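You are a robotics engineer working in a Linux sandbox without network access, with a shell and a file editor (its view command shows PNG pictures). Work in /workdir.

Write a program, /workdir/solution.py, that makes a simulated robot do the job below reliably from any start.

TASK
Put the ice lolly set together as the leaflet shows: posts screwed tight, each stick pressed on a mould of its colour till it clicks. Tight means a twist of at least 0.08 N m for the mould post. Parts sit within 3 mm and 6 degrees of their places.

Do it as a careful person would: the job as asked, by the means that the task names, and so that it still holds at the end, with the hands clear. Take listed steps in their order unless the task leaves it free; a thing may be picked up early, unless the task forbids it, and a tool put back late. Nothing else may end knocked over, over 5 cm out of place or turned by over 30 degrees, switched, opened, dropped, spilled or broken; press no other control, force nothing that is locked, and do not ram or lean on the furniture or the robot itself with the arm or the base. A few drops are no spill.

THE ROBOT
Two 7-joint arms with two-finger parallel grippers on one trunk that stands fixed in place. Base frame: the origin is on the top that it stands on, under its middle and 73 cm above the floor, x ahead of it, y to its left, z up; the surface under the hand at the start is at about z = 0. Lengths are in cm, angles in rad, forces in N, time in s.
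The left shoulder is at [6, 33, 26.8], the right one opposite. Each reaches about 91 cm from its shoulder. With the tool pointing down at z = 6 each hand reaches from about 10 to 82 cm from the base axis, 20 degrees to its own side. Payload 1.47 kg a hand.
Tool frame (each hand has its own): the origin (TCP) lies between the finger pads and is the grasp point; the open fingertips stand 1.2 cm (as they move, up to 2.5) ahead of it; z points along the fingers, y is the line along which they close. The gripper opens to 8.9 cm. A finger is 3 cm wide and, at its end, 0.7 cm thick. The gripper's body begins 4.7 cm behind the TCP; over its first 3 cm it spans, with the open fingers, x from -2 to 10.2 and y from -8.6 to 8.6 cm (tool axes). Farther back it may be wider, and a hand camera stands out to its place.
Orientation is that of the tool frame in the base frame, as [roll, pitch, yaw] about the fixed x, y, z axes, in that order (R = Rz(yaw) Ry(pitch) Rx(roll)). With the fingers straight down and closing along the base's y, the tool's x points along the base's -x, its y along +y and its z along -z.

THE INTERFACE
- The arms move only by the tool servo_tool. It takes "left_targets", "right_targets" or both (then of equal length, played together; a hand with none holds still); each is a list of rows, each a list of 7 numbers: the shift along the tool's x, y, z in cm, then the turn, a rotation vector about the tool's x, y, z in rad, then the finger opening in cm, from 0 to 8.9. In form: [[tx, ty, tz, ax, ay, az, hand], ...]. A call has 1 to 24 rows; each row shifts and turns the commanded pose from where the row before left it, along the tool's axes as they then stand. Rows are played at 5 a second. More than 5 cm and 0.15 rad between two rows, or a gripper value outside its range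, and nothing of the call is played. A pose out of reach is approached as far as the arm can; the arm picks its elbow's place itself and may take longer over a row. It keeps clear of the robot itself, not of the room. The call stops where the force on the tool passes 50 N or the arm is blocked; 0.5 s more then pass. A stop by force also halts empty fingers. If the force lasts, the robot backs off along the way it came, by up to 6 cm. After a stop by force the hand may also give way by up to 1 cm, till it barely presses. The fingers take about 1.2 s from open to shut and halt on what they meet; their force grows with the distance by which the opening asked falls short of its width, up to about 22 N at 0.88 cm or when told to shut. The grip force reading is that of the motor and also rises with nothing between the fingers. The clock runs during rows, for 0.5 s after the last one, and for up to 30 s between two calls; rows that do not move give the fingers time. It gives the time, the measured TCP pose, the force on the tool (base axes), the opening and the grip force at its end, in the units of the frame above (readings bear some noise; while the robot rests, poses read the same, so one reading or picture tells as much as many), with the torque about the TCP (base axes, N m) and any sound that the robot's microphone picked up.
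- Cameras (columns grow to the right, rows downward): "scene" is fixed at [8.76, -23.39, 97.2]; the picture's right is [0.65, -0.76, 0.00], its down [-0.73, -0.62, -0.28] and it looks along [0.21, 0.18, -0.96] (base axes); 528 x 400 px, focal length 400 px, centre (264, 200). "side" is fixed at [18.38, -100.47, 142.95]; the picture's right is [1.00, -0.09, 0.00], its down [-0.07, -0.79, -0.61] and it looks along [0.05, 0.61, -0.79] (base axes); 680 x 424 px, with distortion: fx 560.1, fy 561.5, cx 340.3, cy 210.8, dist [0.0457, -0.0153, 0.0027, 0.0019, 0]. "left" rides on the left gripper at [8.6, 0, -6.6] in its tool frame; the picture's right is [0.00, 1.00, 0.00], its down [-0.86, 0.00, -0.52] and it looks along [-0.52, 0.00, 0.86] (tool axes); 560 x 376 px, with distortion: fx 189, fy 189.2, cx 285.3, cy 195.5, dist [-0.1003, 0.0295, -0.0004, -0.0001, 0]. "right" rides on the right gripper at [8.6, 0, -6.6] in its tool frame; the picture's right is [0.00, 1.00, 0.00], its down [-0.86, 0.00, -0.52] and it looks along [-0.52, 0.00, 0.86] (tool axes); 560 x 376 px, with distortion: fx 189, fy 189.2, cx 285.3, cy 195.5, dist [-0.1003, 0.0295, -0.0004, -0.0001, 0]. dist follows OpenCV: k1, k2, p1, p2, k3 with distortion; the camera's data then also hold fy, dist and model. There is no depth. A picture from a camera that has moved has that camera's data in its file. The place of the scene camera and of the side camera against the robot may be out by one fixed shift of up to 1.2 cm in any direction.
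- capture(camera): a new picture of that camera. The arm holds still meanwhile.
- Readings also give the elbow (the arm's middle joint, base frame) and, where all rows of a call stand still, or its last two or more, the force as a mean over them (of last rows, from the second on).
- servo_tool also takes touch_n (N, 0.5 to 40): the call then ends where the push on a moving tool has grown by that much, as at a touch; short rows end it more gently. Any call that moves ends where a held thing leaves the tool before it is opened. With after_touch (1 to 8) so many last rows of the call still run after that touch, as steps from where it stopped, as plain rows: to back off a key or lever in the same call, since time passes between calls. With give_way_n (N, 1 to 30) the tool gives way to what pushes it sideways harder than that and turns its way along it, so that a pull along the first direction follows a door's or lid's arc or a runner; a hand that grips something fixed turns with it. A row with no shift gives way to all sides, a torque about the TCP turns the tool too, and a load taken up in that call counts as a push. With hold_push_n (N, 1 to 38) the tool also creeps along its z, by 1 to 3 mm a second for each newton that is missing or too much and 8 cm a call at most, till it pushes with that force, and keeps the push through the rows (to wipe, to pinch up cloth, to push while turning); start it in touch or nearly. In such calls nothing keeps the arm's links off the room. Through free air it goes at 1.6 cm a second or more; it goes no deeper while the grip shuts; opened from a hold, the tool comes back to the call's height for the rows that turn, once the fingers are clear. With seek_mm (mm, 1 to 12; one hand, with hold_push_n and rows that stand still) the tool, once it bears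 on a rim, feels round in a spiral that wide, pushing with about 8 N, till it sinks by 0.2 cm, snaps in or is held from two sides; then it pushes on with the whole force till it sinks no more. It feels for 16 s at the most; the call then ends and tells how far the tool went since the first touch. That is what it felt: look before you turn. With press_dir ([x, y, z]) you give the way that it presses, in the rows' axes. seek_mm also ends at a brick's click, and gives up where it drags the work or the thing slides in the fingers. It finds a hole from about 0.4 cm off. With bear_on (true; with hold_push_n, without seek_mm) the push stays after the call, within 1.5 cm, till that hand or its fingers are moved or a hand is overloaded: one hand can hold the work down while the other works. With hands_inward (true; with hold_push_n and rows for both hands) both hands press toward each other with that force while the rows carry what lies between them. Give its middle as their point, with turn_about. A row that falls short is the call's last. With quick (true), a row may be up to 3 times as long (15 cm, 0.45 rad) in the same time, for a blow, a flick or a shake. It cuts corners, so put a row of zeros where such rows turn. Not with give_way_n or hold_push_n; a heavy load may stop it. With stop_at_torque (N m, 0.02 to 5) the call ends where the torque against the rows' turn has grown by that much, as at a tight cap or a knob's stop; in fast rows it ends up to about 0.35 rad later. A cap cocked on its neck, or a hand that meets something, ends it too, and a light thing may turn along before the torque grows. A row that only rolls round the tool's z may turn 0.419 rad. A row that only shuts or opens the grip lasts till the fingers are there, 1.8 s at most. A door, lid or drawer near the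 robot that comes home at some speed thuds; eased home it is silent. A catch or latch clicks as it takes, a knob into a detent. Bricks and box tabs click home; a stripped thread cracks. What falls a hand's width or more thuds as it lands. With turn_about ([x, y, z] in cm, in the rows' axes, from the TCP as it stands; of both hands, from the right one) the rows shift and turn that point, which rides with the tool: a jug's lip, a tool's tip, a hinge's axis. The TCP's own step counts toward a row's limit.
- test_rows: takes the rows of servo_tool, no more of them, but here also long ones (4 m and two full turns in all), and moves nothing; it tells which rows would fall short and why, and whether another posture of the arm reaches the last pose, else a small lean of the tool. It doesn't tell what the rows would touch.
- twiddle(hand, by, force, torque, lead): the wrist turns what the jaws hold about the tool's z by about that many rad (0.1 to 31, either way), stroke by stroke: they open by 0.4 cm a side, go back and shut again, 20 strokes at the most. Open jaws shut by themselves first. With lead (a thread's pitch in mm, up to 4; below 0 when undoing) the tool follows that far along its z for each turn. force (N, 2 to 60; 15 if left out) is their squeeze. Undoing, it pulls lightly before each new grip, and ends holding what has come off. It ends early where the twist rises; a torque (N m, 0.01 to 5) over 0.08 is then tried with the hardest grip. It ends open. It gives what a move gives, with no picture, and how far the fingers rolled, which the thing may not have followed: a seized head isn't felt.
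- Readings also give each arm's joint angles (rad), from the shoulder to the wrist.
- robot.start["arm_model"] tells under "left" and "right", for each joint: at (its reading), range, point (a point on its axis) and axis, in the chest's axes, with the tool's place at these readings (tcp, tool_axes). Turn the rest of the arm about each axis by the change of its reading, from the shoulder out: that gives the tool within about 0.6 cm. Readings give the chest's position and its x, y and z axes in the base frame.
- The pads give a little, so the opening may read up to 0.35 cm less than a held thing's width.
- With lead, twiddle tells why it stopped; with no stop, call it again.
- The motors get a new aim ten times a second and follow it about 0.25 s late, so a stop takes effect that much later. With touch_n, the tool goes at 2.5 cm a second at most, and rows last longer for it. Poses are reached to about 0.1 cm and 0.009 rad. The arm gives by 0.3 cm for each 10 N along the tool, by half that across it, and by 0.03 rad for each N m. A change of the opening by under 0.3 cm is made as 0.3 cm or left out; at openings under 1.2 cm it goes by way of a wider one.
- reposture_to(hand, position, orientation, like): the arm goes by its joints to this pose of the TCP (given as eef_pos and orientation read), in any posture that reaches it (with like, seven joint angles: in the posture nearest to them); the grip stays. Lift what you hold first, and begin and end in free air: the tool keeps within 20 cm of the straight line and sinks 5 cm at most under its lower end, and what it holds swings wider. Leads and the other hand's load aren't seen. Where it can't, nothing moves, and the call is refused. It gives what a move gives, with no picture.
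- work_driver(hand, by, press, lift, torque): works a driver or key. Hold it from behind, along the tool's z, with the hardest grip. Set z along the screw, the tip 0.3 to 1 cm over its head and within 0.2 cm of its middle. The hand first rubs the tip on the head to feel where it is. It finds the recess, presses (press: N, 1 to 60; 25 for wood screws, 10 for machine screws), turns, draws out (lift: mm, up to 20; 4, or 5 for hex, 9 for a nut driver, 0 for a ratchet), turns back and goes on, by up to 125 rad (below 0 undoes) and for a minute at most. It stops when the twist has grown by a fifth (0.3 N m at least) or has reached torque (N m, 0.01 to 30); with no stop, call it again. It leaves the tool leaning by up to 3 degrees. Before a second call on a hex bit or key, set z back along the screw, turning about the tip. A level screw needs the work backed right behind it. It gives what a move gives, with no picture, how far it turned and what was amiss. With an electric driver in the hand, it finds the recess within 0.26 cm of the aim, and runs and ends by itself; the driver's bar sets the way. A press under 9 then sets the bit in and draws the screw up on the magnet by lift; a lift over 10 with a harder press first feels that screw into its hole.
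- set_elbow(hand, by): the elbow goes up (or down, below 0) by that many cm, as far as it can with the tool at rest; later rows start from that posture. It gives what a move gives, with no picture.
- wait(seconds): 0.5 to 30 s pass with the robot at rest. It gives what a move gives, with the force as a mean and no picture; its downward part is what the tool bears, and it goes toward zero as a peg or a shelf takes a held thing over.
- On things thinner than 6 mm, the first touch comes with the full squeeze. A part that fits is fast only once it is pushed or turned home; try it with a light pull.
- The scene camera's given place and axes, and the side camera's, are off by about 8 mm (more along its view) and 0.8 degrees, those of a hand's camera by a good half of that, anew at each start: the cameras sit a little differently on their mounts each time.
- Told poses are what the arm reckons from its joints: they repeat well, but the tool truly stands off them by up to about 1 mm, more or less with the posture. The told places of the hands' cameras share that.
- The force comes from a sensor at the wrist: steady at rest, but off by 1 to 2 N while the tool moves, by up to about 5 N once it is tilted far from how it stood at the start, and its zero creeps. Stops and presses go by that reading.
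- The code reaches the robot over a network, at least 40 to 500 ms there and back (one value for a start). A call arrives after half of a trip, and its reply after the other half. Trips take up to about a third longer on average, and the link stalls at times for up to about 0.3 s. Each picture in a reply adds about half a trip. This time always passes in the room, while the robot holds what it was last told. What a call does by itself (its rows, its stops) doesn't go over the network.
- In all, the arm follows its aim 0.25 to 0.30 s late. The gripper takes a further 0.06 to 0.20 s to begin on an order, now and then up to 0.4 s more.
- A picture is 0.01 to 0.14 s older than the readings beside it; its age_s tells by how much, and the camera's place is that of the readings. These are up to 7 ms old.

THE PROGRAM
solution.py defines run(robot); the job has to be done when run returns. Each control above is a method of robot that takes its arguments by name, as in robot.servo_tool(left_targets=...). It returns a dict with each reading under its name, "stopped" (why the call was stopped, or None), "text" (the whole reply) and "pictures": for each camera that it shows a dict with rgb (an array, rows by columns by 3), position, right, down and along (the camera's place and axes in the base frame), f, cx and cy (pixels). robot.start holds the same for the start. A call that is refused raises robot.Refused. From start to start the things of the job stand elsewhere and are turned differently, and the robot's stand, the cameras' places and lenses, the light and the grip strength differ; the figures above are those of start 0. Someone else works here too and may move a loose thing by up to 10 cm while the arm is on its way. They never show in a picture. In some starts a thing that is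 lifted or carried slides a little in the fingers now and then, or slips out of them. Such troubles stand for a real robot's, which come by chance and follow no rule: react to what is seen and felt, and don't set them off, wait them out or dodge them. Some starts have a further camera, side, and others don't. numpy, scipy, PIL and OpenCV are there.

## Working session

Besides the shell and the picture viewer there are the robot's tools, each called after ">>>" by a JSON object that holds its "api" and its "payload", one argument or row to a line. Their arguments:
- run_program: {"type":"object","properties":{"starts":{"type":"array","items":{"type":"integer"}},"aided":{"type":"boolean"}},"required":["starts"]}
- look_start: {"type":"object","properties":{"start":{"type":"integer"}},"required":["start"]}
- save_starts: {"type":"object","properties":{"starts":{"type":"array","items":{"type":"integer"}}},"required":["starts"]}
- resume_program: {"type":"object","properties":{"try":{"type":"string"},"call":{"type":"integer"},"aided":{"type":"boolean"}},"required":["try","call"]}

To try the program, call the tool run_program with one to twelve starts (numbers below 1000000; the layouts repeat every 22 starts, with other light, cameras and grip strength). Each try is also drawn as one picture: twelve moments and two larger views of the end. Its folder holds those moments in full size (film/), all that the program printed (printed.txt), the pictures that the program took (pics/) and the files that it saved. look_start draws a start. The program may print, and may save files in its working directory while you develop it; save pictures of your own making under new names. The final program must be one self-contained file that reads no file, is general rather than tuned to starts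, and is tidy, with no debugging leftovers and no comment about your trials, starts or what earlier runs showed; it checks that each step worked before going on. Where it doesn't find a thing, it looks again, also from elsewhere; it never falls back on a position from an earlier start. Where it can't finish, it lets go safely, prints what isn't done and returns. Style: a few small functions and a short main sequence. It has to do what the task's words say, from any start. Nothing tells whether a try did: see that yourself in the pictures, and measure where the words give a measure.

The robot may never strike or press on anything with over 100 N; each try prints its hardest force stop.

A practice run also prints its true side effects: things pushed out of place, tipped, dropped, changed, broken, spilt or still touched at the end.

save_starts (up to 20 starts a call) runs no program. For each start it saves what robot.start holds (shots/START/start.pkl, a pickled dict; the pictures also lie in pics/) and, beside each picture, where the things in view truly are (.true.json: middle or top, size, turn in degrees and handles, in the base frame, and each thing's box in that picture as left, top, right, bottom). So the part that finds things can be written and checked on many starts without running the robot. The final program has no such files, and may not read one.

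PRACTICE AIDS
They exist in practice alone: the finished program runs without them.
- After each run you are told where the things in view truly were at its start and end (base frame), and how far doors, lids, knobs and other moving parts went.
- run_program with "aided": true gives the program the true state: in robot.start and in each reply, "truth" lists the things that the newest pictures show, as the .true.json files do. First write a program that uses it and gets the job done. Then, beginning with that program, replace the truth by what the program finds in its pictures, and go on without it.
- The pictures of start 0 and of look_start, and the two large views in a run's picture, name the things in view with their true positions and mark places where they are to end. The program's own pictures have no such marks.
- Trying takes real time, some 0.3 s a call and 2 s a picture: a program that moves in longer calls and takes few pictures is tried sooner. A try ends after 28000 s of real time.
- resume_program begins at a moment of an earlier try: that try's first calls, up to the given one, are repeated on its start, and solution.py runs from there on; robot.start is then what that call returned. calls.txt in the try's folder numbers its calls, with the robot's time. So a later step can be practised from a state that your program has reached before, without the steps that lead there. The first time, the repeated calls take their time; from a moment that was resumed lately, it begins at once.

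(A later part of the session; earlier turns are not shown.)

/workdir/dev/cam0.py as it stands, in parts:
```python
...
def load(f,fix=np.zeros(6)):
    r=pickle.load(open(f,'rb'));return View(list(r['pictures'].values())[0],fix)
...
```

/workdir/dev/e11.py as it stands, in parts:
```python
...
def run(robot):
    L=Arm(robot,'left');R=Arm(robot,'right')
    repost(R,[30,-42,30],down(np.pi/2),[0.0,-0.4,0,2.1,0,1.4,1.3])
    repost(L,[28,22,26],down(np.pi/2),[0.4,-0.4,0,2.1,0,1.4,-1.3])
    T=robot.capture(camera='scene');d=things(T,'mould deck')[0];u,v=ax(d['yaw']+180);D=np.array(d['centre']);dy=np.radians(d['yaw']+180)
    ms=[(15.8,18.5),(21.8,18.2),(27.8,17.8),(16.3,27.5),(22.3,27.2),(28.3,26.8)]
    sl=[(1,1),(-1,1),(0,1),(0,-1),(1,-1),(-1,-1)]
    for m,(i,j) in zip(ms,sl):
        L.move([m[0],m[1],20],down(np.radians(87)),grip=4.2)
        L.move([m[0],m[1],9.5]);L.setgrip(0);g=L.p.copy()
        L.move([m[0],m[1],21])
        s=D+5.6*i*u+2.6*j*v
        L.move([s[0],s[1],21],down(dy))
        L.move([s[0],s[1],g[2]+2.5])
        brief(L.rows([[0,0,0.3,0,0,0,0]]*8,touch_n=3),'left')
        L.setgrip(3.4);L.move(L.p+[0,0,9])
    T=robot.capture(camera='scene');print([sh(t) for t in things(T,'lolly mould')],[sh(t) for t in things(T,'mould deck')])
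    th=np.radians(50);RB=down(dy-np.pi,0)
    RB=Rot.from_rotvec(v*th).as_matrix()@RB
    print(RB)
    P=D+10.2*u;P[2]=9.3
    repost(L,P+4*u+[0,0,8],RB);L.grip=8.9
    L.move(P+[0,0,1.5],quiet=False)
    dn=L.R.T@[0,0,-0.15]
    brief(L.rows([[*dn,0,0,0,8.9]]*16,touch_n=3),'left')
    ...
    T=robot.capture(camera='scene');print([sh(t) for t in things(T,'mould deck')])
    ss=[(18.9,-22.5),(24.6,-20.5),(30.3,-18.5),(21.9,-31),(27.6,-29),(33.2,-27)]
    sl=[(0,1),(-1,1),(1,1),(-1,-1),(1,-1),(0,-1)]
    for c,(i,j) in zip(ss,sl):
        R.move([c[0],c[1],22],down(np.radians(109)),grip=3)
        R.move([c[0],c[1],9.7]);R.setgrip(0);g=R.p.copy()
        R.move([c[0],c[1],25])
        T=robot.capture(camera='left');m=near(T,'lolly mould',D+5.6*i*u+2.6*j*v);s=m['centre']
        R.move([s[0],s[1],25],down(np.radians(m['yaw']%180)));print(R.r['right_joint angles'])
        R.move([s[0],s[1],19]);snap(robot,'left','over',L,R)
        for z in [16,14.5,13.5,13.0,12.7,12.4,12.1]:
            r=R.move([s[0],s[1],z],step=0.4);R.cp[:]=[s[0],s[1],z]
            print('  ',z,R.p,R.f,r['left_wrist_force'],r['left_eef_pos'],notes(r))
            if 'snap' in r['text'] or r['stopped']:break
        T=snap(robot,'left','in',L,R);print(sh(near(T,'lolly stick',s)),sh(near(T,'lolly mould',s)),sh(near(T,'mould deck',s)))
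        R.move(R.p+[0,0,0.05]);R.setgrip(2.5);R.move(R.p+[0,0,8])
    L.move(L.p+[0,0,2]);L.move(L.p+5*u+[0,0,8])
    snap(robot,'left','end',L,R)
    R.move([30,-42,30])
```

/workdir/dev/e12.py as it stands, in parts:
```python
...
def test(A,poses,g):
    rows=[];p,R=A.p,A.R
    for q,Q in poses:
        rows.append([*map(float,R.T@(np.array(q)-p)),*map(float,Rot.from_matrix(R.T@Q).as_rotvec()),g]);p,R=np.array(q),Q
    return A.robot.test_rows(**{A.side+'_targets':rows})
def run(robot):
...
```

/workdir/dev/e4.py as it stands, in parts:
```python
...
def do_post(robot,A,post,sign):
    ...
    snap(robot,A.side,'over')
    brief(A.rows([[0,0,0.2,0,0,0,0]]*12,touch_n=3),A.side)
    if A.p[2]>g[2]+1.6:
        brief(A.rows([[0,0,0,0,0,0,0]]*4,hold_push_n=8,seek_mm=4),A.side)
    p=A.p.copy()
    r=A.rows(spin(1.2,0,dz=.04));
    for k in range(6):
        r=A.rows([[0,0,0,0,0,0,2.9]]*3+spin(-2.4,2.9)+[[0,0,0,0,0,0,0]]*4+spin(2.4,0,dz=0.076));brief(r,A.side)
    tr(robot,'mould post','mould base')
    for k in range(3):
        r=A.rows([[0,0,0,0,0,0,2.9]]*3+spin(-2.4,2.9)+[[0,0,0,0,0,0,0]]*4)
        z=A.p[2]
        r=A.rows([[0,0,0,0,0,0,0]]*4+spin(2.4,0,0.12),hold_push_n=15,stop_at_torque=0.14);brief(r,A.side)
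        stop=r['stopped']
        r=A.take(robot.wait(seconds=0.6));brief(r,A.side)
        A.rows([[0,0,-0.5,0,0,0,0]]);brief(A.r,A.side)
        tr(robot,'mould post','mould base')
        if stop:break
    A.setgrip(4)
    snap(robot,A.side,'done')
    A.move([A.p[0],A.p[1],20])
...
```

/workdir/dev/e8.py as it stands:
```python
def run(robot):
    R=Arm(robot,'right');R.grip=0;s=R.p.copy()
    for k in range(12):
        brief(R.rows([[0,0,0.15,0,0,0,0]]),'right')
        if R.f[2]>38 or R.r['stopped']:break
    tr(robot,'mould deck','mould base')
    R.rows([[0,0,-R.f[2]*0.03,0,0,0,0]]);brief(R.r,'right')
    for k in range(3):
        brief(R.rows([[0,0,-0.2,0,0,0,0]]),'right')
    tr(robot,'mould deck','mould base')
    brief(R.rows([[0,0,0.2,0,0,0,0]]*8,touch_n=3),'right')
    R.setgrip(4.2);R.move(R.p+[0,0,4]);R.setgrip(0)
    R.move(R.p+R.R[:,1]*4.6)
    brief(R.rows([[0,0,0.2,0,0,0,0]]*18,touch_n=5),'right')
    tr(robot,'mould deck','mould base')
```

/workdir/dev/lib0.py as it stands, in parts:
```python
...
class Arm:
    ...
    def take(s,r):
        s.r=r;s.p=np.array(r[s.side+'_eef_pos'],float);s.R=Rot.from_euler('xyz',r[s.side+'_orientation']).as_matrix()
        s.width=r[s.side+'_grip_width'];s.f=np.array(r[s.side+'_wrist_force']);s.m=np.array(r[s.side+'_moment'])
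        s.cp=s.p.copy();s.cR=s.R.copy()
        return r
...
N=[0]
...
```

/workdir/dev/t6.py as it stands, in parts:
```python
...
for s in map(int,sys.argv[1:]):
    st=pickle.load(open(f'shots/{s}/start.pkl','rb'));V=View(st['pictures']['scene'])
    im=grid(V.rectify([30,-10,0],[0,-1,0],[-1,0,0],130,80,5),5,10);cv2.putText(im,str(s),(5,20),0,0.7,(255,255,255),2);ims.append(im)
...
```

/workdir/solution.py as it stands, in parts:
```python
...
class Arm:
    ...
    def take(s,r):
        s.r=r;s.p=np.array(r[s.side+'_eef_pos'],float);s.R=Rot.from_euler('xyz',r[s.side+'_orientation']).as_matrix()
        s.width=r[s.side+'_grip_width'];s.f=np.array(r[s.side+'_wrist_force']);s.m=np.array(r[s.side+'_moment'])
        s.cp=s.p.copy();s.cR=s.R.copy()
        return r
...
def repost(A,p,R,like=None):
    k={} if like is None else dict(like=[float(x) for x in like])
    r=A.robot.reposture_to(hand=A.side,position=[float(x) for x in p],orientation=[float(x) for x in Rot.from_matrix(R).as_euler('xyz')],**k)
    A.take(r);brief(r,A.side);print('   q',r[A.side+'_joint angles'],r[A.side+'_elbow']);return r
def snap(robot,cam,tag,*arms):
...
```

View /workdir/v/a.png

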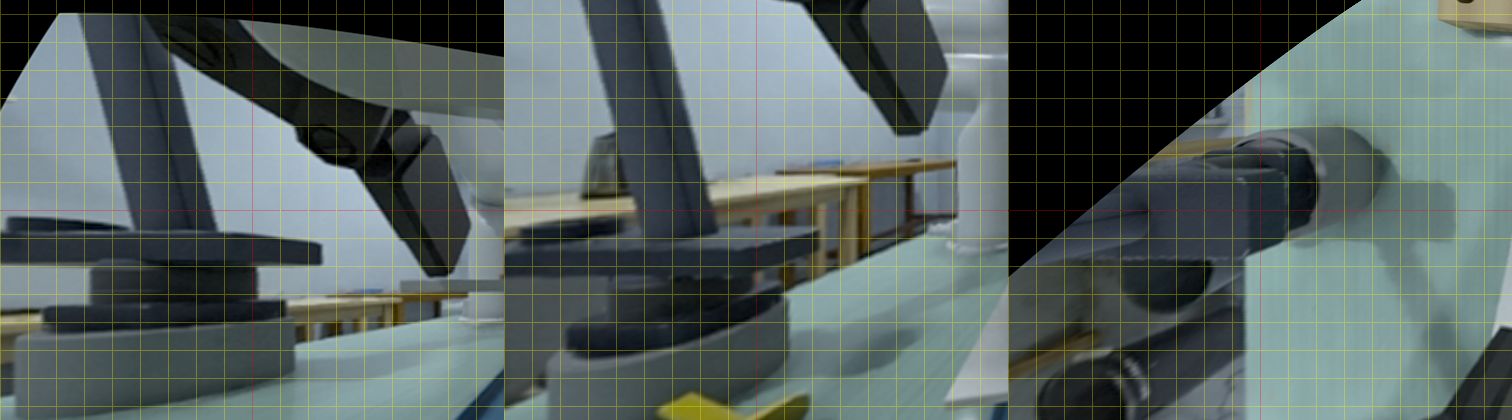

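```bash
mkdir -p /workdir/src; cd /workdir/src; cat > a_base.py <<'EOF'
"""Puts the ice lolly set together: posts, deck, moulds, sticks.

Lengths are in cm, angles in rad, forces in N. A pose is a 4 x 4 matrix in the robot's base frame.
A part's own frame has its origin under its middle, x along its length and z up.
"""
import itertools

import cv2
import numpy as np
from numpy.linalg import inv, norm
from scipy.spatial.transform import Rotation

# ------------------------------------------------------------------------------------ the set

# Each part is a few convex pieces, each piece a stack of rounded rectangles:
# (height, half length, half width, corner radius).
SHAPES = {
    'base': [[(0, 11.6, 5.8, 1.0), (1.0, 11.6, 5.8, 1.0)]],
    'post': [[(0, .95, .95, .95), (6.2, .95, .95, .95)], [(6.2, .48, .48, .48), (7.4, .4, .4, .4)]],
    'deck': [[(0, 11.4, 5.5, .05), (.4, 11.4, 5.5, .05)]],
    'mould': [[(0, 1.55, .7, .65), (6.0, 2.0, 1.1, .95)], [(6.0, 2.4, 1.35, 1.15), (6.35, 2.4, 1.35, 1.15)],
              [(6.35, 2.2, 1.15, 1.0), (8.4, 2.25, 1.17, 1.0)]],
    'stick': [[(0, .57, .15, .05), (5.0, .57, .15, .05)], [(5.6, 2.5, 1.4, 1.2), (6.0, 2.5, 1.4, 1.2)],
              [(6.0, .8, .4, .15), (10.2, .8, .4, .15)]],
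}
# How a part is gripped: how far down it the fingertips reach, its width across and its width along.
GRIPS = {'post': (4.0, 1.9, 1.9), 'deck': (-1.0, 2.9, None), 'mould': (6.55, 2.3, 4.5), 'stick': (6.35, .8, 1.6)}
STUD_X, STUD_TOP, BOSS_TOP, DECK_SEAT = 9.9, 1.9, 0.8, 7.0      # on the base
MOULD_SEAT, STICK_SEAT = -5.6, 2.8                              # in the deck, in the mould
THREAD_PITCH = 0.2
# The leaflet's view from above, with x pointing to the robot's left.
SLOTS = [(colour, x, y) for colour, x in (('orange', 5.6), ('yellow', 0), ('purple', -5.6)) for y in (2.6, -2.6)]

# ------------------------------------------------------------------------------------ geometry

UP = np.array([0., 0., 1.])
DOWNWARD = np.diag([1., -1., -1., 1.])


class Trouble(Exception):
    """A step did not work."""


def pose(position=(0, 0, 0), turn=(0, 0, 0)):
    matrix = np.eye(4)
    matrix[:3, :3] = cv2.Rodrigues(np.array(turn, float))[0]
    matrix[:3, 3] = position
    return matrix


def upright(position, yaw):
    return pose(position, (0, 0, yaw))


def tool_pose(position, heading, lean=(0, 0, 0)):
    """Fingers down, the camera to the side of heading, the whole then tipped by lean."""
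    return pose(position, lean) @ upright((0, 0, 0), heading) @ DOWNWARD


def raised(matrix, height):
    return pose((0, 0, height)) @ matrix


def apply(matrix, points):
    return np.asarray(points) @ matrix[:3, :3].T + matrix[:3, 3]


def yaw_of(matrix):
    return np.arctan2(matrix[1, 0], matrix[0, 0])


def wrap(angle):
    return (angle + np.pi) % (2 * np.pi) - np.pi


def ring(height, half_length, half_width, radius, per_corner=5):
    angles = np.concatenate([np.linspace(0, np.pi / 2, per_corner) + k * np.pi / 2 for k in range(4)])
    corners = np.repeat([[1, 1], [-1, 1], [-1, -1], [1, -1]], per_corner, axis=0)
    flat = corners * [half_length - radius, half_width - radius] + radius * np.c_[np.cos(angles), np.sin(angles)]
    return np.c_[flat, np.full(len(flat), height)]


PIECES = {kind: [np.vstack([ring(*r) for r in piece]) for piece in shape] for kind, shape in SHAPES.items()}


class Part:
    def __init__(self, kind, where, colour=None):
        self.kind, self.pose, self.colour, self.placed = kind, where, colour, False

    def __str__(self):
        return f'{self.colour} {self.kind}' if self.colour else self.kind

    @property
    def position(self):
        return self.pose[:3, 3]

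    @property
    def stands(self):
        return self.pose[2, 2] > 0.9

    def points(self):
        return apply(self.pose, np.vstack(PIECES[self.kind]))

    def boxes(self):
        spans = [(piece.min(0), piece.max(0)) for piece in PIECES[self.kind]]
        return [(self.pose @ pose((low + high) / 2), (high - low) / 2, 0) for low, high in spans]


# ------------------------------------------------------------------------------------ the arms

WRIST = 24.7        # from the wrist's axis to the TCP


def tip_reach(opening):
    """How far the fingertips stand ahead of the TCP; they swing forward as they close."""
    return np.sqrt(5.5 ** 2 - (opening / 2 - 0.9) ** 2) - 3.0


def hand_balls(opening):
    """The gripper as balls (x, y, z, radius) in the tool frame; the bulky parts have some room to spare."""
    tip, gap = tip_reach(opening), opening / 2
    finger = [(x, gap + .35, tip - .35, .35) for x in (-1.15, 0, 1.15)]
    finger += [(x, gap + .65, tip - back, .7) for x in (-.8, .8) for back in (1.6, 3, 4.2)]
    finger += [(0, gap + 1.8, tip - 5.6, 1.3), (0, 4.8 + opening / 3, -4.2 - opening / 4, 1.4),
               (0, 2.7, -5.8, 3.1), (0, 2, -9.5, 3.7), (-4.2, 1, -8.9, 2.3), (-4.2, 1, -10.2, 2.3)]
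    middle = [(0, 0, -back, 5.0) for back in (14, 19, 25)] + [(8.9, 0, -7.2, 2.7), (5.5, 0, -10, 1.4)]
    return np.vstack([finger, np.array(finger) * [1, -1, 1, 1], middle])


class Arm:
    """One arm. It keeps count of the commanded pose, aim, since all rows are steps from that."""

    def __init__(self, robot, side):
        self.robot, self.side, self.sign = robot, side, 1 if side == 'left' else -1
        self.shoulder = np.array([6, 33 * self.sign, 26.8])
        self.camera_fix = np.eye(4)
        self.read(robot.start)
        self.aim, self.opening = self.pose, min(self.width, 8.9)

    def read(self, reply):
        def value(name):
            return reply[f'{self.side}_{name}']
        self.pose = pose(value('eef_pos'), Rotation.from_euler('xyz', value('orientation')).as_rotvec())
        self.width, self.joints = value('grip_width'), value('joint angles')
        self.push, self.twist = value('wrist_force')[2], value('moment')[2]
        self.stopped, self.text = reply['stopped'], reply['text']

    def polar(self, where):
        """Radius, azimuth and height about the shoulder, the wrist's roll and the tool's lean."""
        axis = np.cross(where[:3, 2], UP)
        lean = axis * np.arctan2(norm(axis), -where[2, 2]) / max(norm(axis), 1e-9)
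        x, y, _ = where[:3, 3] - self.shoulder
        wrist = where[:3, 3] - WRIST * where[:3, 2] - self.shoulder
        azimuth, plane = np.arctan2(y, x), np.arctan2(wrist[1], wrist[0])
        roll = wrap(yaw_of(pose(turn=-lean) @ where) - plane) + wrap(plane - azimuth)
        return np.array([np.hypot(x, y), azimuth, where[2, 3], roll, lean[0], lean[1]])

    def from_polar(self, radius, azimuth, height, roll=0, lean_x=0, lean_y=0):
        x, y = self.shoulder[:2] + radius * np.array([np.cos(azimuth), np.sin(azimuth)])
        return tool_pose((x, y, height), azimuth + roll, (lean_x, lean_y, 0))

    def route(self, stops, pace=4.0):
        """Poses a row apart: round the shoulder, the wrist turning the way that its last joint allows."""
        here, poses = self.polar(self.aim), []
        here[3] += 2 * np.pi * np.round((self.sign * self.joints[6] - here[3]) / (2 * np.pi))
        for stop in stops:
            step = self.polar(stop) - here
            length = norm([step[0], step[1] * max(here[0], here[0] + step[0]), step[2]])
            count = int(max(length / pace, (abs(step[1] + step[3]) + norm(step[4:])) / 0.14)) + 1
            poses += [self.from_polar(*(here + step * (k + 1) / count)) for k in range(count)] + [stop]
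            here = here + step
        return poses

    def rows(self, poses):
        steps = [inv(a) @ b for a, b in zip([self.aim] + poses, poses)]
        return [[*map(float, step[:3, 3]), *map(float, Rotation.from_matrix(step[:3, :3]).as_rotvec()),
                 float(self.opening)] for step in steps]

    def can_follow(self, stops):
        poses = self.route(stops)
        rows = self.rows(poses[::-(len(poses) // 24 + 1)][::-1])
        return 'fall short' not in self.robot.test_rows(**{self.side + '_targets': rows})['text']

    def play(self, poses, **options):
        """Runs through the poses and tells whether the stop that the options ask for came."""
        for first in range(0, len(poses), 24):
            chunk = poses[first:first + 24]
            self.read(self.robot.servo_tool(**{self.side + '_targets': self.rows(chunk)}, **options))
            self.aim = chunk[-1]
            if self.stopped or 'out of reach' in self.text:
                self.aim = self.pose
                if options and any(word in self.text for word in ('was asked', 'amount asked', 'it sank')):
                    return True
                raise Trouble(f'the {self.side} arm was halted: {self.stopped or "out of reach"}')
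        return False

    def move(self, *stops, pace=4.0):
        self.play(self.route(stops, pace))
        miss = self.pose[:3, 3] - self.aim[:3, 3]
        if norm(miss) > 0.6:
            self.aim = self.pose
            raise Trouble(f'the {self.side} arm fell short by {norm(miss):.1f} cm')
        self.aim = pose(0.3 * miss) @ self.aim

    def lower(self, depth, touch):
        """Goes straight down by depth, and tells whether a push of touch newtons ended it sooner."""
        count = int(depth / 0.5) + 1
        return self.play([raised(self.aim, -depth * (k + 1) / count) for k in range(count)], touch_n=touch)

    def grip(self, opening):
        self.opening = opening
        self.play([self.aim])

    def settle(self, where):
        """Goes by the joints to this pose, in an ordinary elbow-up posture."""
        _, azimuth, _, roll, _, _ = self.polar(where)
        like = [-self.sign * azimuth, -0.3, 0, 2.0, 0, 1.3, self.sign * roll]
        self.read(self.robot.reposture_to(
            hand=self.side, position=where[:3, 3].tolist(), like=[float(q) for q in like],
            orientation=Rotation.from_matrix(where[:3, :3]).as_euler('xyz').tolist()))
        self.aim = self.pose

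    def balls(self, where=None, opening=None):
        balls = hand_balls(self.opening if opening is None else opening)
        return np.c_[apply(self.aim if where is None else where, balls[:, :3]), balls[:, 3]]

EOF
cat > c_plan.py <<'EOF'

# ------------------------------------------------------------------------------------ planning

FIXTURES = [(pose((0, 0, -50)), (300, 300, 50), 0),                                   # the table
            (pose((1, 0, 5.2)), (8.2, 3.5, 5.2), 0), (pose((-1, 0, 20)), (3, 3, 20), 0)]    # the trunk
PITCHES = np.radians([0, 10, -10, 20, -20, 32, -32, 45, -45, 58, -58])


class Room:
    """Boxes (pose, half sizes, rounding) that a hand has to keep clear of."""

    def __init__(self, boxes):
        frames = np.array([inv(box[0]) for box in boxes])
        self.turns, self.shifts = frames[:, :3, :3].transpose(0, 2, 1), frames[:, None, :3, 3]
        self.halves = np.array([box[1] for box in boxes])[:, None]
        self.rounding = np.array([box[2] for box in boxes])[:, None]

    def gap(self, balls):
        outside = np.maximum(np.abs(balls[:, :3] @ self.turns + self.shifts) - self.halves, 0)
        return (norm(outside, axis=2) - self.rounding - balls[:, 3]).min()


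def grasps(part):
    """Tool poses that would grip the part, each with the width between the pads and a cost."""
    lowest, across, along = GRIPS[part.kind]
    floor = part.points()[:, 2].min() if not part.stands else 0
    turns = np.arange(12 if part.kind == 'post' else 4)
    for turn, pitch in itertools.product(turns, PITCHES[:1] if part.kind == 'deck' else PITCHES):
        width = along if turn % 2 else across
        if width is None:
            continue
        height, tip = lowest + 1.5 * (np.cos(pitch) + abs(np.sin(pitch))), tip_reach(width)
        tool = part.pose @ tool_pose((0, 0, height), 2 * np.pi * turn / len(turns))
        tool = tool @ pose(turn=(0, pitch, 0)) @ pose((0, 0, 1.5 - tip))
        if tool[2, 2] < -0.5 and abs(tool[2, 1]) < 0.3:
            corner = apply(tool, [(x, y, tip) for x in (-1.5, 1.5) for y in (-width / 2, width / 2)])[:, 2].min()
            yield raised(tool, max(0, floor + 0.15 - corner)), width, 2 * abs(pitch) + 0.5 * (width != across)


def strain(arm, tool, opening, room):
    """The cost of a tool pose: small where there is room and the joints are far from their ends."""
    wrist = tool[:3, 3] - WRIST * tool[:3, 2] - arm.shoulder
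    stretch = norm(wrist + 6 * UP)
    if tool[2, 2] > -0.5 or stretch > 70.5 or norm(wrist[:2]) < 14:
        return np.inf
    gap = room.gap(arm.balls(tool, opening))
    if gap < 0.05:
        return np.inf
    return 2 * max(0, 0.4 - gap) + 0.3 * max(0, stretch - 65) + 3 * max(0, abs(arm.polar(tool)[3]) - 2.4)

EOF
```

```text
(no output)
```

```bash
cd /workdir/src; cat > d_job0.py <<'EOF'
import pickle
NAMES={'base':'mould base','deck':'mould deck','post':'mould post','mould':'lolly mould','stick':'lolly stick'}
HALF={'base':.95,'deck':.2,'post':3.7,'mould':4.2,'stick':5.1}
COUNT=[0]
def log(*a):
    print(*[np.round(x,2).tolist() if isinstance(x,(np.ndarray,float)) else x for x in a])

class Job:
    def __init__(self, robot):
        self.robot = robot
        self.arms = self.left, self.right = Arm(robot, 'left'), Arm(robot, 'right')
        self.parts, self.furniture, self.steadying = [], [], False

    def other(self, arm):
        return self.right if arm is self.left else self.left

    def all(self, kind):
        return [part for part in self.parts if part.kind == kind]

    def room(self, arm, without=None, own_column=True):
        other = self.other(arm)
        boxes = FIXTURES + self.furniture + [box for p in self.parts if p is not without for box in p.boxes()]
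        boxes.append((pose(other.shoulder * [1, 1, .5]), (0, 0, 16), 4.8))
        if own_column:
            boxes.append((pose(arm.shoulder * [1, 1, .5]), (0, 0, 16), 8))
        if self.steadying and arm is self.right:
            boxes += [(pose(ball[:3]), (0, 0, 0), ball[3] - 0.3) for ball in other.balls()]
        return Room(boxes)

    def travel(self, arm, goal, load=None):
        room, tried = self.room(arm, load, own_column=False), []
        cargo = np.zeros((0, 3)) if load is None else apply(arm.held, np.vstack(PIECES[load.kind]))
        for height in np.arange(min(arm.aim[2, 3], goal[2, 3]), 40, 1.5):
            ends = [raised(end, max(0, height - end[2, 3])) for end in (arm.aim, goal)]
            way = arm.route(ends, 2.5)[len(arm.route(ends[:1], 2.5)) - 1:]
            gap = min(room.gap(np.vstack([arm.balls(p), np.c_[apply(p, cargo), np.zeros(len(cargo))]])) for p in way)
            tried.append((min(gap, 0.9) - 0.005 * height, ends))
            if gap > 0.9:
                break
        ends = max(tried, key=lambda t: t[0])[1] if tried else []
        stops = [arm.aim] + ends + [goal]
        arm.move(*[b for a, b in zip(stops, stops[1:]) if not np.allclose(a, b)] or [goal])

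    def park(self, arm):
        spot = arm.from_polar(38, 0.95 * arm.sign, 36, np.clip(arm.polar(arm.aim)[3], -1.6, 1.6))
        if norm(spot[:3, 3] - arm.aim[:3, 3]) > 5:
            self.travel(arm, spot)

    def make_way(self, arm):
        if not self.steadying:
            self.park(self.other(arm))
        self.busy = arm

    def plan(self, part, targets, arms):
        options = []
        for arm in arms:
            room = self.room(arm, part)
            for pick, width, cost in grasps(part):
                cost += strain(arm, pick, width + 1.4, room) + 0.3 * (arm is not self.busy)
                if cost == np.inf or (part.kind == 'post' and pick[2, 2] > -0.99):
                    continue
                for support, seat in targets:
                    place = support.pose @ seat @ inv(part.pose) @ pick
                    total = cost + strain(arm, place, width + 1.0, room) + 0.1 * abs(arm.polar(place)[3] - arm.polar(pick)[3])
                    if part.kind == 'post':
                        total += 0.5 * max(0, 18.5 - arm.polar(place)[0]) + 0.01 * arm.polar(pick)[0]
                    if total < np.inf:
                        options.append((total, arm, pick, width, place, support, seat))
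        for total, arm, pick, width, place, support, seat in sorted(options, key=lambda o: o[0])[:12]:
            arm.opening = width + 1.4
            if arm.can_follow([raised(pick, 7), pick, raised(pick, 8), raised(place, 7), place]):
                log('plan', str(part), arm.side, 'cost', total, 'width', width, arm.polar(pick), arm.polar(place), len(options))
                return arm, pick, width, support, seat
            log('   rejected', arm.side, total, width, arm.polar(pick), arm.polar(place))
        raise Trouble(f'no hand can take the {part} to its place')

    def look(self, arm, tag, part=None):
        r = dict(self.robot.capture(camera=arm.side))
        r.update(tool=arm.pose, width=arm.width, side=arm.side, tag=tag, parts=[(p.kind, p.colour, p.pose, p.placed) for p in self.parts],
                 index=None if part is None else self.parts.index(part))
        pickle.dump(r, open(f'{COUNT[0]:03d}_{tag}.pkl', 'wb')); COUNT[0] += 1
        return r

    def true(self, r, kind, where):
        mid = apply(where, (0, 0, HALF[kind]))
        ts = [t for t in r['truth'] if t['name'] == NAMES[kind]]
        if not ts:
            log('   not in view', kind); return where, 0
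        t = min(ts, key=lambda t: norm(mid - t['centre']))
        yaw = yaw_of(where)
        if kind != 'post':
            yaw += wrap(2 * (np.radians(t['yaw']) - yaw)) / 2
        new = upright(np.array(t['centre']) - HALF[kind] * UP, yaw)
        if norm(new[:3, 3] - where[:3, 3]) > 0.25 or t['tilt'] > 1 or abs(wrap(yaw - yaw_of(where))) > 0.035:
            log('   DIFF', r['tag'], kind, 'by', new[:3, 3] - where[:3, 3], 'yaw', np.degrees(wrap(yaw - yaw_of(where))), 'tilt', t['tilt'])
        return new, t['tilt']

    def refresh(self, r):
        base, deck = self.all('base')[0], self.all('deck')[0]
        old = base.pose
        base.pose = self.true(r, 'base', old)[0]
        base.pose[2, 3] = 0
        for p in self.parts:
            if p.placed and p is not base:
                p.pose = base.pose @ inv(old) @ p.pose

    def survey(self):
        for arm in self.arms:
            arm.move(raised(arm.aim, 37 - arm.aim[2, 3]))
        seen = {}
        self.left.move(self.left.from_polar(36, 0.5, 38, self.left.polar(self.left.aim)[3]))
        for arm, ys in ((self.left, (22, 2)), (self.right, (-22, -48))):
            arm.settle(tool_pose((33, ys[0], 38), 0))
            for y in ys:
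                arm.move(tool_pose((33, y, 38), 0))
                r = self.look(arm, 'survey')
                pic = r['pictures'][arm.side]
                for t in r['truth']:
                    b = t.get('box')
                    if b and 0 < b[0] and b[2] < 560 and 0 < b[1] and b[3] < 376:
                        patch = pic['rgb'][b[1]:b[3], b[0]:b[2]].reshape(-1, 3).astype(float)
                        seen.setdefault((t['name'], tuple(t['centre'])), t)
            self.park(arm)
        for (name, centre), t in seen.items():
            kind = [k for k in NAMES if NAMES[k] == name]
            if kind:
                self.parts.append(Part(kind[0], upright(np.array(centre) - HALF[kind[0]] * UP, np.radians(t['yaw'] % 180))))
        log([str(p) for p in self.parts])
        for kind, top, order in (('mould', 3.0, 'oyp yop'), ('stick', 5.8, 'poy ypo')):
            group = self.all(kind)
            rack = upright(np.mean([p.position for p in group], 0) * [1, 1, 0], yaw_of(group[0].pose))
            self.furniture.append((raised(rack, top / 2), (8, 8.3, top / 2), 0))
            for p in group:
                x, y, _ = apply(inv(rack), p.position)
                c = (order[4:] if x > 0 else order[:3])[1 - int(round(y / 6))]
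                p.colour = {'o': 'orange', 'y': 'yellow', 'p': 'purple'}[c] if kind == 'stick' else {'o': 'orange', 'y': 'yellow', 'p': 'purple'}[('yop' if x > 0 else 'opy')[1 - int(round(y / 6))]]
        deck = self.all('deck')[0]
        self.furniture.append((pose(deck.position * [1, 1, 0] + [7.5, 0, 0], (0, 0.66, 0)) @ pose((5, 0, 17)), (5, 24, 17), 0))
        self.furniture.append((deck.pose @ pose((0, 0, -1.2)), (8, 4.5, 0.8), 0))
        for arm in self.arms:
            self.make_way(arm)
            _, azimuth, *_ = arm.polar(deck.pose @ DOWNWARD)
            for roll, side, height in ((-1.6, 0, 15), (0, 4, 17), (1.6, 0, 15), (0.4, -6, 13)):
                heading = azimuth + roll
                spot = deck.position + upright((0, 0, 0), heading)[:3, :3] @ [-3, side, height]
                c = arm.polar(tool_pose(spot, heading)); over = max(0, c[0] - 66); c[0] -= over
                self.travel(arm, arm.from_polar(*c))
                self.look(arm, 'calib', deck)

    def fetch(self, part, targets, arms=None):
        for _ in range(3):
            arm, pick, width, support, seat = self.plan(part, targets, arms or self.arms)
            self.make_way(arm)
            self.travel(arm, raised(pick, 8))
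            before = part.pose
            r = self.look(arm, 'pre_' + part.kind, part)
            part.pose, tilt = self.true(r, part.kind, before)
            if tilt > 10: raise Trouble('lies')
            if norm(part.position - before[:3, 3]) < 1:
                break
        pick = part.pose @ inv(before) @ pick
        arm.move(raised(pick, 4))
        if arm.lower(4, 5):
            raise Trouble(f'the fingers met something on the way to the {part}')
        arm.grip(0)
        log('   gripped', arm.width, arm.push, arm.pose[:3, 3] - pick[:3, 3])
        if abs(arm.width - width) > 0.4:
            raise Trouble(f'the {part} is not in the fingers')
        arm.held = inv(arm.pose) @ part.pose
        arm.held[1, 3] = 0
        return arm, support, seat

    def line_up(self, arm, part, support, seat, height):
        if part.kind == 'deck':
            arm.move(raised(arm.aim, 9)); self.refresh(self.look(arm, 'lifted_deck', part))
        self.travel(arm, raised(support.pose @ seat @ inv(arm.held), height + 1), part)
        r = self.look(arm, 'over_' + part.kind, part)
        self.refresh(r)
        now, tilt = self.true(r, part.kind, arm.pose @ arm.held)
        log('   in hand', arm.width, 'shift', (inv(arm.pose) @ now)[:3, 3] - arm.held[:3, 3], 'tilt', tilt)
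        if tilt < 3:
            arm.held = inv(arm.pose) @ now
        arm.move(raised(support.pose @ seat @ inv(arm.held), height))

    def above(self, arm, support, seat):
        return (inv(support.pose @ seat) @ arm.pose @ arm.held)[2, 3]

    def let_go(self, arm, part, support, seat):
        arm.play([arm.pose])
        arm.grip(min(8.9, arm.width + 1.1))
        part.pose, part.placed = support.pose @ seat, True
        arm.move(raised(arm.aim, 7))
        r = self.look(arm, 'done_' + part.kind, part)
        self.refresh(r); self.true(r, part.kind, part.pose)

    def screw(self, arm, post):
        room, turned = self.room(arm, post), 0
        r, az, z, roll, _, _ = arm.polar(arm.aim)
        span = 0.6
        while span < 1.95 and all(strain(arm, arm.from_polar(r, az, z, s * (span + 0.2)), 3, room) < 9 for s in (1, -1)):
            span += 0.2
        log('   span', span, 'r', r)
        def roll_to(end, step, sink=0, **options):
            start = arm.polar(arm.aim)
            count = int(abs(end - start[3]) / step) + 1
            return arm.play([arm.from_polar(*(start + np.array([0, 0, -sink, end - start[3], 0, 0]) * (k + 1) / count)) for k in range(count)], **options)
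        for stroke in range(24):
            start = arm.polar(arm.aim)[3]
            push = 0.35 if turned < 10 else 0.7
            arm.play([raised(arm.aim, -push)] * 2); f0, m0 = arm.push, arm.twist
            stop = roll_to(-span, 0.4 if turned < 10 else 0.14, (start + span) * THREAD_PITCH / 2 / np.pi, stop_at_torque=0.14)
            turned += start - arm.polar(arm.pose)[3]
            log('   stroke', turned, 'f', f0, arm.push, 'm', m0, arm.twist, arm.pose[:3, 3], stop)
            arm.play([arm.pose])
            if stop:
                stops = getattr(post, 'stops', 0) + 1; post.stops = stops
                if stops >= 2: return
                if arm.polar(arm.aim)[3] > -span + 0.8: continue
            arm.grip(2.9)
            roll_to(span, 0.41, sink=arm.aim[2, 3] - z)
            arm.grip(0)
        raise Trouble('the post does not come tight')

    def fit_post(self, post, ends):
        base = self.all('base')[0]
        arm, base, seat = self.fetch(post, [(base, upright((end * STUD_X, 0, BOSS_TOP), k * np.pi / 3)) for end in ends for k in range(6)])
        self.line_up(arm, post, base, seat, 2.0)
        arm.lower(2.2, 3)
        log('   touch', self.above(arm, base, seat))
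        if self.above(arm, base, seat) > 0.8:
            arm.play([arm.aim] * 4, hold_push_n=8, seek_mm=4); arm.aim = arm.pose
            log('   seek', self.above(arm, base, seat), arm.stopped)
        self.screw(arm, post)
        self.let_go(arm, post, base, seat)
        ends.remove(np.sign(seat[0, 3]))

    def lay(self, part, targets, entry):
        arm, support, seat = self.fetch(part, targets)
        self.line_up(arm, part, support, seat, entry + 0.8)
        felt = arm.lower(entry + 1.3, 4)
        log('   seat', felt, self.above(arm, support, seat))
        if self.above(arm, support, seat) > 0.4:
            raise Trouble('does not seat')
        self.let_go(arm, part, support, seat)
        return seat

    def steady(self):
        arm, deck = self.left, self.all('deck')[0]
        self.make_way(arm)
        hold = deck.pose @ tool_pose((10.15, 0, 2.32), 0, (0, 0.9, 0))
        arm.opening = 8.9
        ok = arm.can_follow([raised(hold, 8), hold])
        log('steady', ok, arm.polar(hold), arm.joints)
        self.travel(arm, raised(hold, 8))
        arm.move(raised(hold, 1.2))
        felt = arm.lower(2, 3)
        arm.play([raised(arm.aim, -0.3)] * 2)
        log('   held', felt, arm.pose[2, 3] - hold[2, 3], arm.push, arm.joints)
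        self.steadying = True
        self.look(arm, 'steady')

    def press(self, stick, moulds):
        arm, mould, seat = self.fetch(stick, [(m, upright((0, 0, STICK_SEAT), k * np.pi)) for m in moulds for k in range(2)], [self.right])
        self.line_up(arm, stick, mould, seat, 6.4)
        if arm.lower(2.6, 4):
            raise Trouble('blade does not enter')
        arm.lower(4.1, 22)
        while 'heard' not in arm.text and arm.push < 24 and self.above(arm, mould, seat) > -1:
            arm.play([raised(arm.aim, -0.2)] * 2)
        log('   pressed', arm.push, self.above(arm, mould, seat), [l for l in arm.text.split('\n') if 'heard' in l], arm.joints)
        self.let_go(arm, stick, mould, seat)
        mould.capped = True

    def mishap(self, part, why):
        log('TROUBLE', str(part), why)
        arm = self.busy
        log(arm.text)
        self.robot.wait(seconds=2)
        arm.move(raised(arm.aim, 8))
        self.look(arm, 'mishap', part)
        if arm.width > 0.3 and arm.opening == 0:
            raise Trouble('still holding')
        arm.opening = 8.9
        c = arm.polar(arm.aim)
        self.travel(arm, arm.from_polar(np.clip(c[0], 25, 60), c[1], 30, 0))
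        r = self.look(arm, 'search', part)
        log([(t['name'], t['centre'], t['yaw'], t['tilt']) for t in r['truth'] if t['tilt'] > 3])
        if part.kind in ('post', 'deck'):
            raise Trouble('stop')


def run(robot):
    job = Job(robot)
    job.busy = None
    job.survey()
    def nearest_first(kind):
        return sorted(job.all(kind), key=lambda p: min(norm((p.position - arm.shoulder)[:2]) for arm in job.arms))
    def attempt(part, step, *args):
        log('t', job.busy.text.split('\n')[0], str(part))
        try:
            return step(part, *args)
        except Trouble as why:
            job.mishap(part, why)
    base, deck = job.all('base')[0], job.all('deck')[0]
    ends = [1, -1]
    for post in sorted(job.all('post'), key=lambda p: -p.position[1]):
        attempt(post, job.fit_post, ends)
    attempt(deck, job.lay, [(base, pose((0, 0, DECK_SEAT)))], 1.2)
    slots = list(SLOTS)
    for mould in nearest_first('mould'):
        seat = attempt(mould, job.lay, [(deck, upright((x, y, MOULD_SEAT), k * np.pi)) for c, x, y in slots if c == mould.colour for k in range(2)], 6.0)
        if seat is not None:
            slots.remove((mould.colour, seat[0, 3], seat[1, 3]))
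    job.steady()
    for stick in nearest_first('stick'):
        moulds = [m for m in job.all('mould') if m.placed and m.colour == stick.colour and not hasattr(m, 'capped')]
        if moulds:
            attempt(stick, job.press, moulds)
    job.left.move(raised(job.left.aim, 8)); job.steadying = False
    job.park(job.left)
EOF
cd ..; cat src/a_base.py src/c_plan.py src/d_job0.py > solution.py
cat > dev/fake.py <<'EOF'
"""kinematic stand-in for the robot, to catch coding errors offline"""
import pickle,json,glob,numpy as np,sys,os,runpy,time
from scipy.spatial.transform import Rotation as Rot
class Fake:
    def __init__(s,n):
        s.start=pickle.load(open(f'/workdir/shots/{n}/start.pkl','rb'));s.r={k:v for k,v in s.start.items() if k!='pictures'};s.r['stopped']=None;s.r['text']='t: 0'
        T={}
        for f in glob.glob(f'/workdir/shots/{n}/pics/*.true.json'):
            for t in json.load(open(f))['things']:T[(t['name'],tuple(t['centre']))]=dict(t,box=[5,5,9,9])
        s.truth=list(T.values());s.t=0;s.calls=0;s.held={};s.n=0
    def q7(s,side):
        p=s.r[side+'_eef_pos'];R=Rot.from_euler('xyz',s.r[side+'_orientation']).as_matrix();sg=1 if side=='left' else -1
        w=np.array(p)-24.7*R[:,2];a=np.arctan2(R[1,0],R[0,0])-np.arctan2(w[1]-33*sg,w[0]-6)
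        s.r[side+'_joint angles']=[0]*6+[sg*((a+np.pi)%(2*np.pi)-np.pi)]
    def servo_tool(s,**k):
        side='left' if 'left_targets' in k else 'right';rows=k[side+'_targets'];assert 1<=len(rows)<=24
        p=np.array(s.r[side+'_eef_pos'],float);R=Rot.from_euler('xyz',s.r[side+'_orientation']).as_matrix()
        for r in rows:
            assert np.linalg.norm(r[:3])<=5,r
            assert np.linalg.norm(r[3:6])<=(0.419 if np.linalg.norm(r[3:5])<1e-3 else 0.15),r
            assert 0<=r[6]<=8.9
            p=p+R@r[:3];R=R@Rot.from_rotvec(r[3:6]).as_matrix()
        s.r[side+'_eef_pos']=list(p);s.r[side+'_orientation']=list(Rot.from_matrix(R).as_euler('xyz'));g=rows[-1][6]
        s.r['stopped']=None;s.r['text']='t: %.1f'%s.t
        if g==0:
            if side not in s.held:
                t=min(s.truth,key=lambda t:np.linalg.norm(np.array(t['centre'])-p-R[:,2]*3));a=np.radians(t['yaw']);al=abs(R[0,1]*np.cos(a)+R[1,1]*np.sin(a))>.7
                w={'mould post':(1.9,1.9),'mould deck':(2.8,2.8),'lolly mould':(2.26,4.5),'lolly stick':(.8,1.6),'mould base':(0,0)}[t['name']][int(al)]
                s.held[side]=(t,R.T@(t['centre']-p),w,R.T@[np.cos(a),np.sin(a),0])
            t,o,g,u=s.held[side];t['centre']=list(p+R@o);t['yaw']=np.degrees(np.arctan2((R@u)[1],(R@u)[0]))
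            if t['name']=='lolly stick':s.r['text']+='\nheard: snap'
        else:s.held.pop(side,None)
        if 'stop_at_torque' in k:
            s.n+=1
            if s.n%6 in(5,0):s.r['stopped']='x';s.r['text']+='amount asked'
        s.r[side+'_grip_width']=g;s.t+=.7+.2*len(rows);s.calls+=1;s.q7(side)
        return dict(s.r)
    def reposture_to(s,hand,position,orientation,like):
        s.r[hand+'_eef_pos']=position;s.r[hand+'_orientation']=orientation;s.q7(hand);return dict(s.r)
    def test_rows(s,**k):
        assert len(list(k.values())[0])<=24;return {'text':'ok'}
    def wait(s,seconds):return dict(s.r)
    def capture(s,camera):return {'pictures':{camera:{'rgb':np.zeros((10,10,3))}},'truth':[dict(t) for t in s.truth]}
os.makedirs('/tmp/fk',exist_ok=True);os.chdir('/tmp/fk')
for n in sys.argv[1:]:
    f=Fake(int(n));t=time.time();print('=====',n)
    try:runpy.run_path('/workdir/solution.py')['run'](f)
    except Exception as e:
        import traceback;traceback.print_exc()
    print('sim',f.t,'calls',f.calls,'cpu',time.time()-t)
EOF
python3 dev/fake.py 1 2>&1 | grep -v -e stroke -e gripped -e 'in hand' -e DIFF | cut -c1-200
```

```text
Traceback (most recent call last):
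  File "/workdir/solution.py", line 577, in attempt
    return step(part, *args)
  File "/workdir/solution.py", line 514, in lay
    arm, support, seat = self.fetch(part, targets)
                         ~~~~~~~~~~^^^^^^^^^^^^^^^
  File "/workdir/solution.py", line 428, in fetch
    arm, pick, width, support, seat = self.plan(part, targets, arms or self.arms)
                                      ~~~~~~~~~^^^^^^^^^^^^^^^^^^^^^^^^^^^^^^^^^^
  File "/workdir/solution.py", line 351, in plan
    raise Trouble(f'no hand can take the {part} to its place')
<run_path>.Trouble: no hand can take the deck to its place

During handling of the above exception, another exception occurred:

Traceback (most recent call last):
  File "/workdir/dev/fake.py", line 47, in <module>
    try:runpy.run_path('/workdir/solution.py')['run'](f)
        ~~~~~~~~~~~~~~~~~~~~~~~~~~~~~~~~~~~~~~~~~~~~~^^^
  File "/workdir/solution.py", line 584, in run
    attempt(deck, job.lay, [(base, pose((0, 0, DECK_SEAT)))], 1.2)
    ~~~~~~~^^^^^^^^^^^^^^^^^^^^^^^^^^^^^^^^^^^^^^^^^^^^^^^^^^^^^^^
  File "/workdir/solution.py", line 579, in attempt
    job.mishap(part, why)
    ~~~~~~~~~~^^^^^^^^^^^
  File "/workdir/solution.py", line 565, in mishap
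    raise Trouble('stop')
<run_path>.Trouble: stop
===== 1
['base', 'deck', 'mould', 'mould', 'mould', 'mould', 'mould', 'mould', 'post', 'post', 'stick', 'stick', 'stick', 'stick', 'stick', 'stick']
t t: 63.2 post
plan post left cost 0.62 width 1.9 [29.61, -0.25, 6.5, 1.82, 0.0, -0.0] [49.74, -1.07, 7.35, 1.63, 0.0, -0.0] 288
   touch -0.2
   span 2.0 r 49.74
t t: 136.5 post
plan post right cost 0.72 width 1.9 [40.11, 0.35, 6.5, 1.78, 0.0, -0.0] [48.18, 1.07, 7.3, 1.59, 0.0, -0.0] 144
   touch -0.2
   span 2.0 r 48.18
t t: 211.1 deck
TROUBLE deck no hand can take the deck to its place
t: 211.1
[]
sim 216.80000000000013 calls 102 cpu 0.5470025539398193
```

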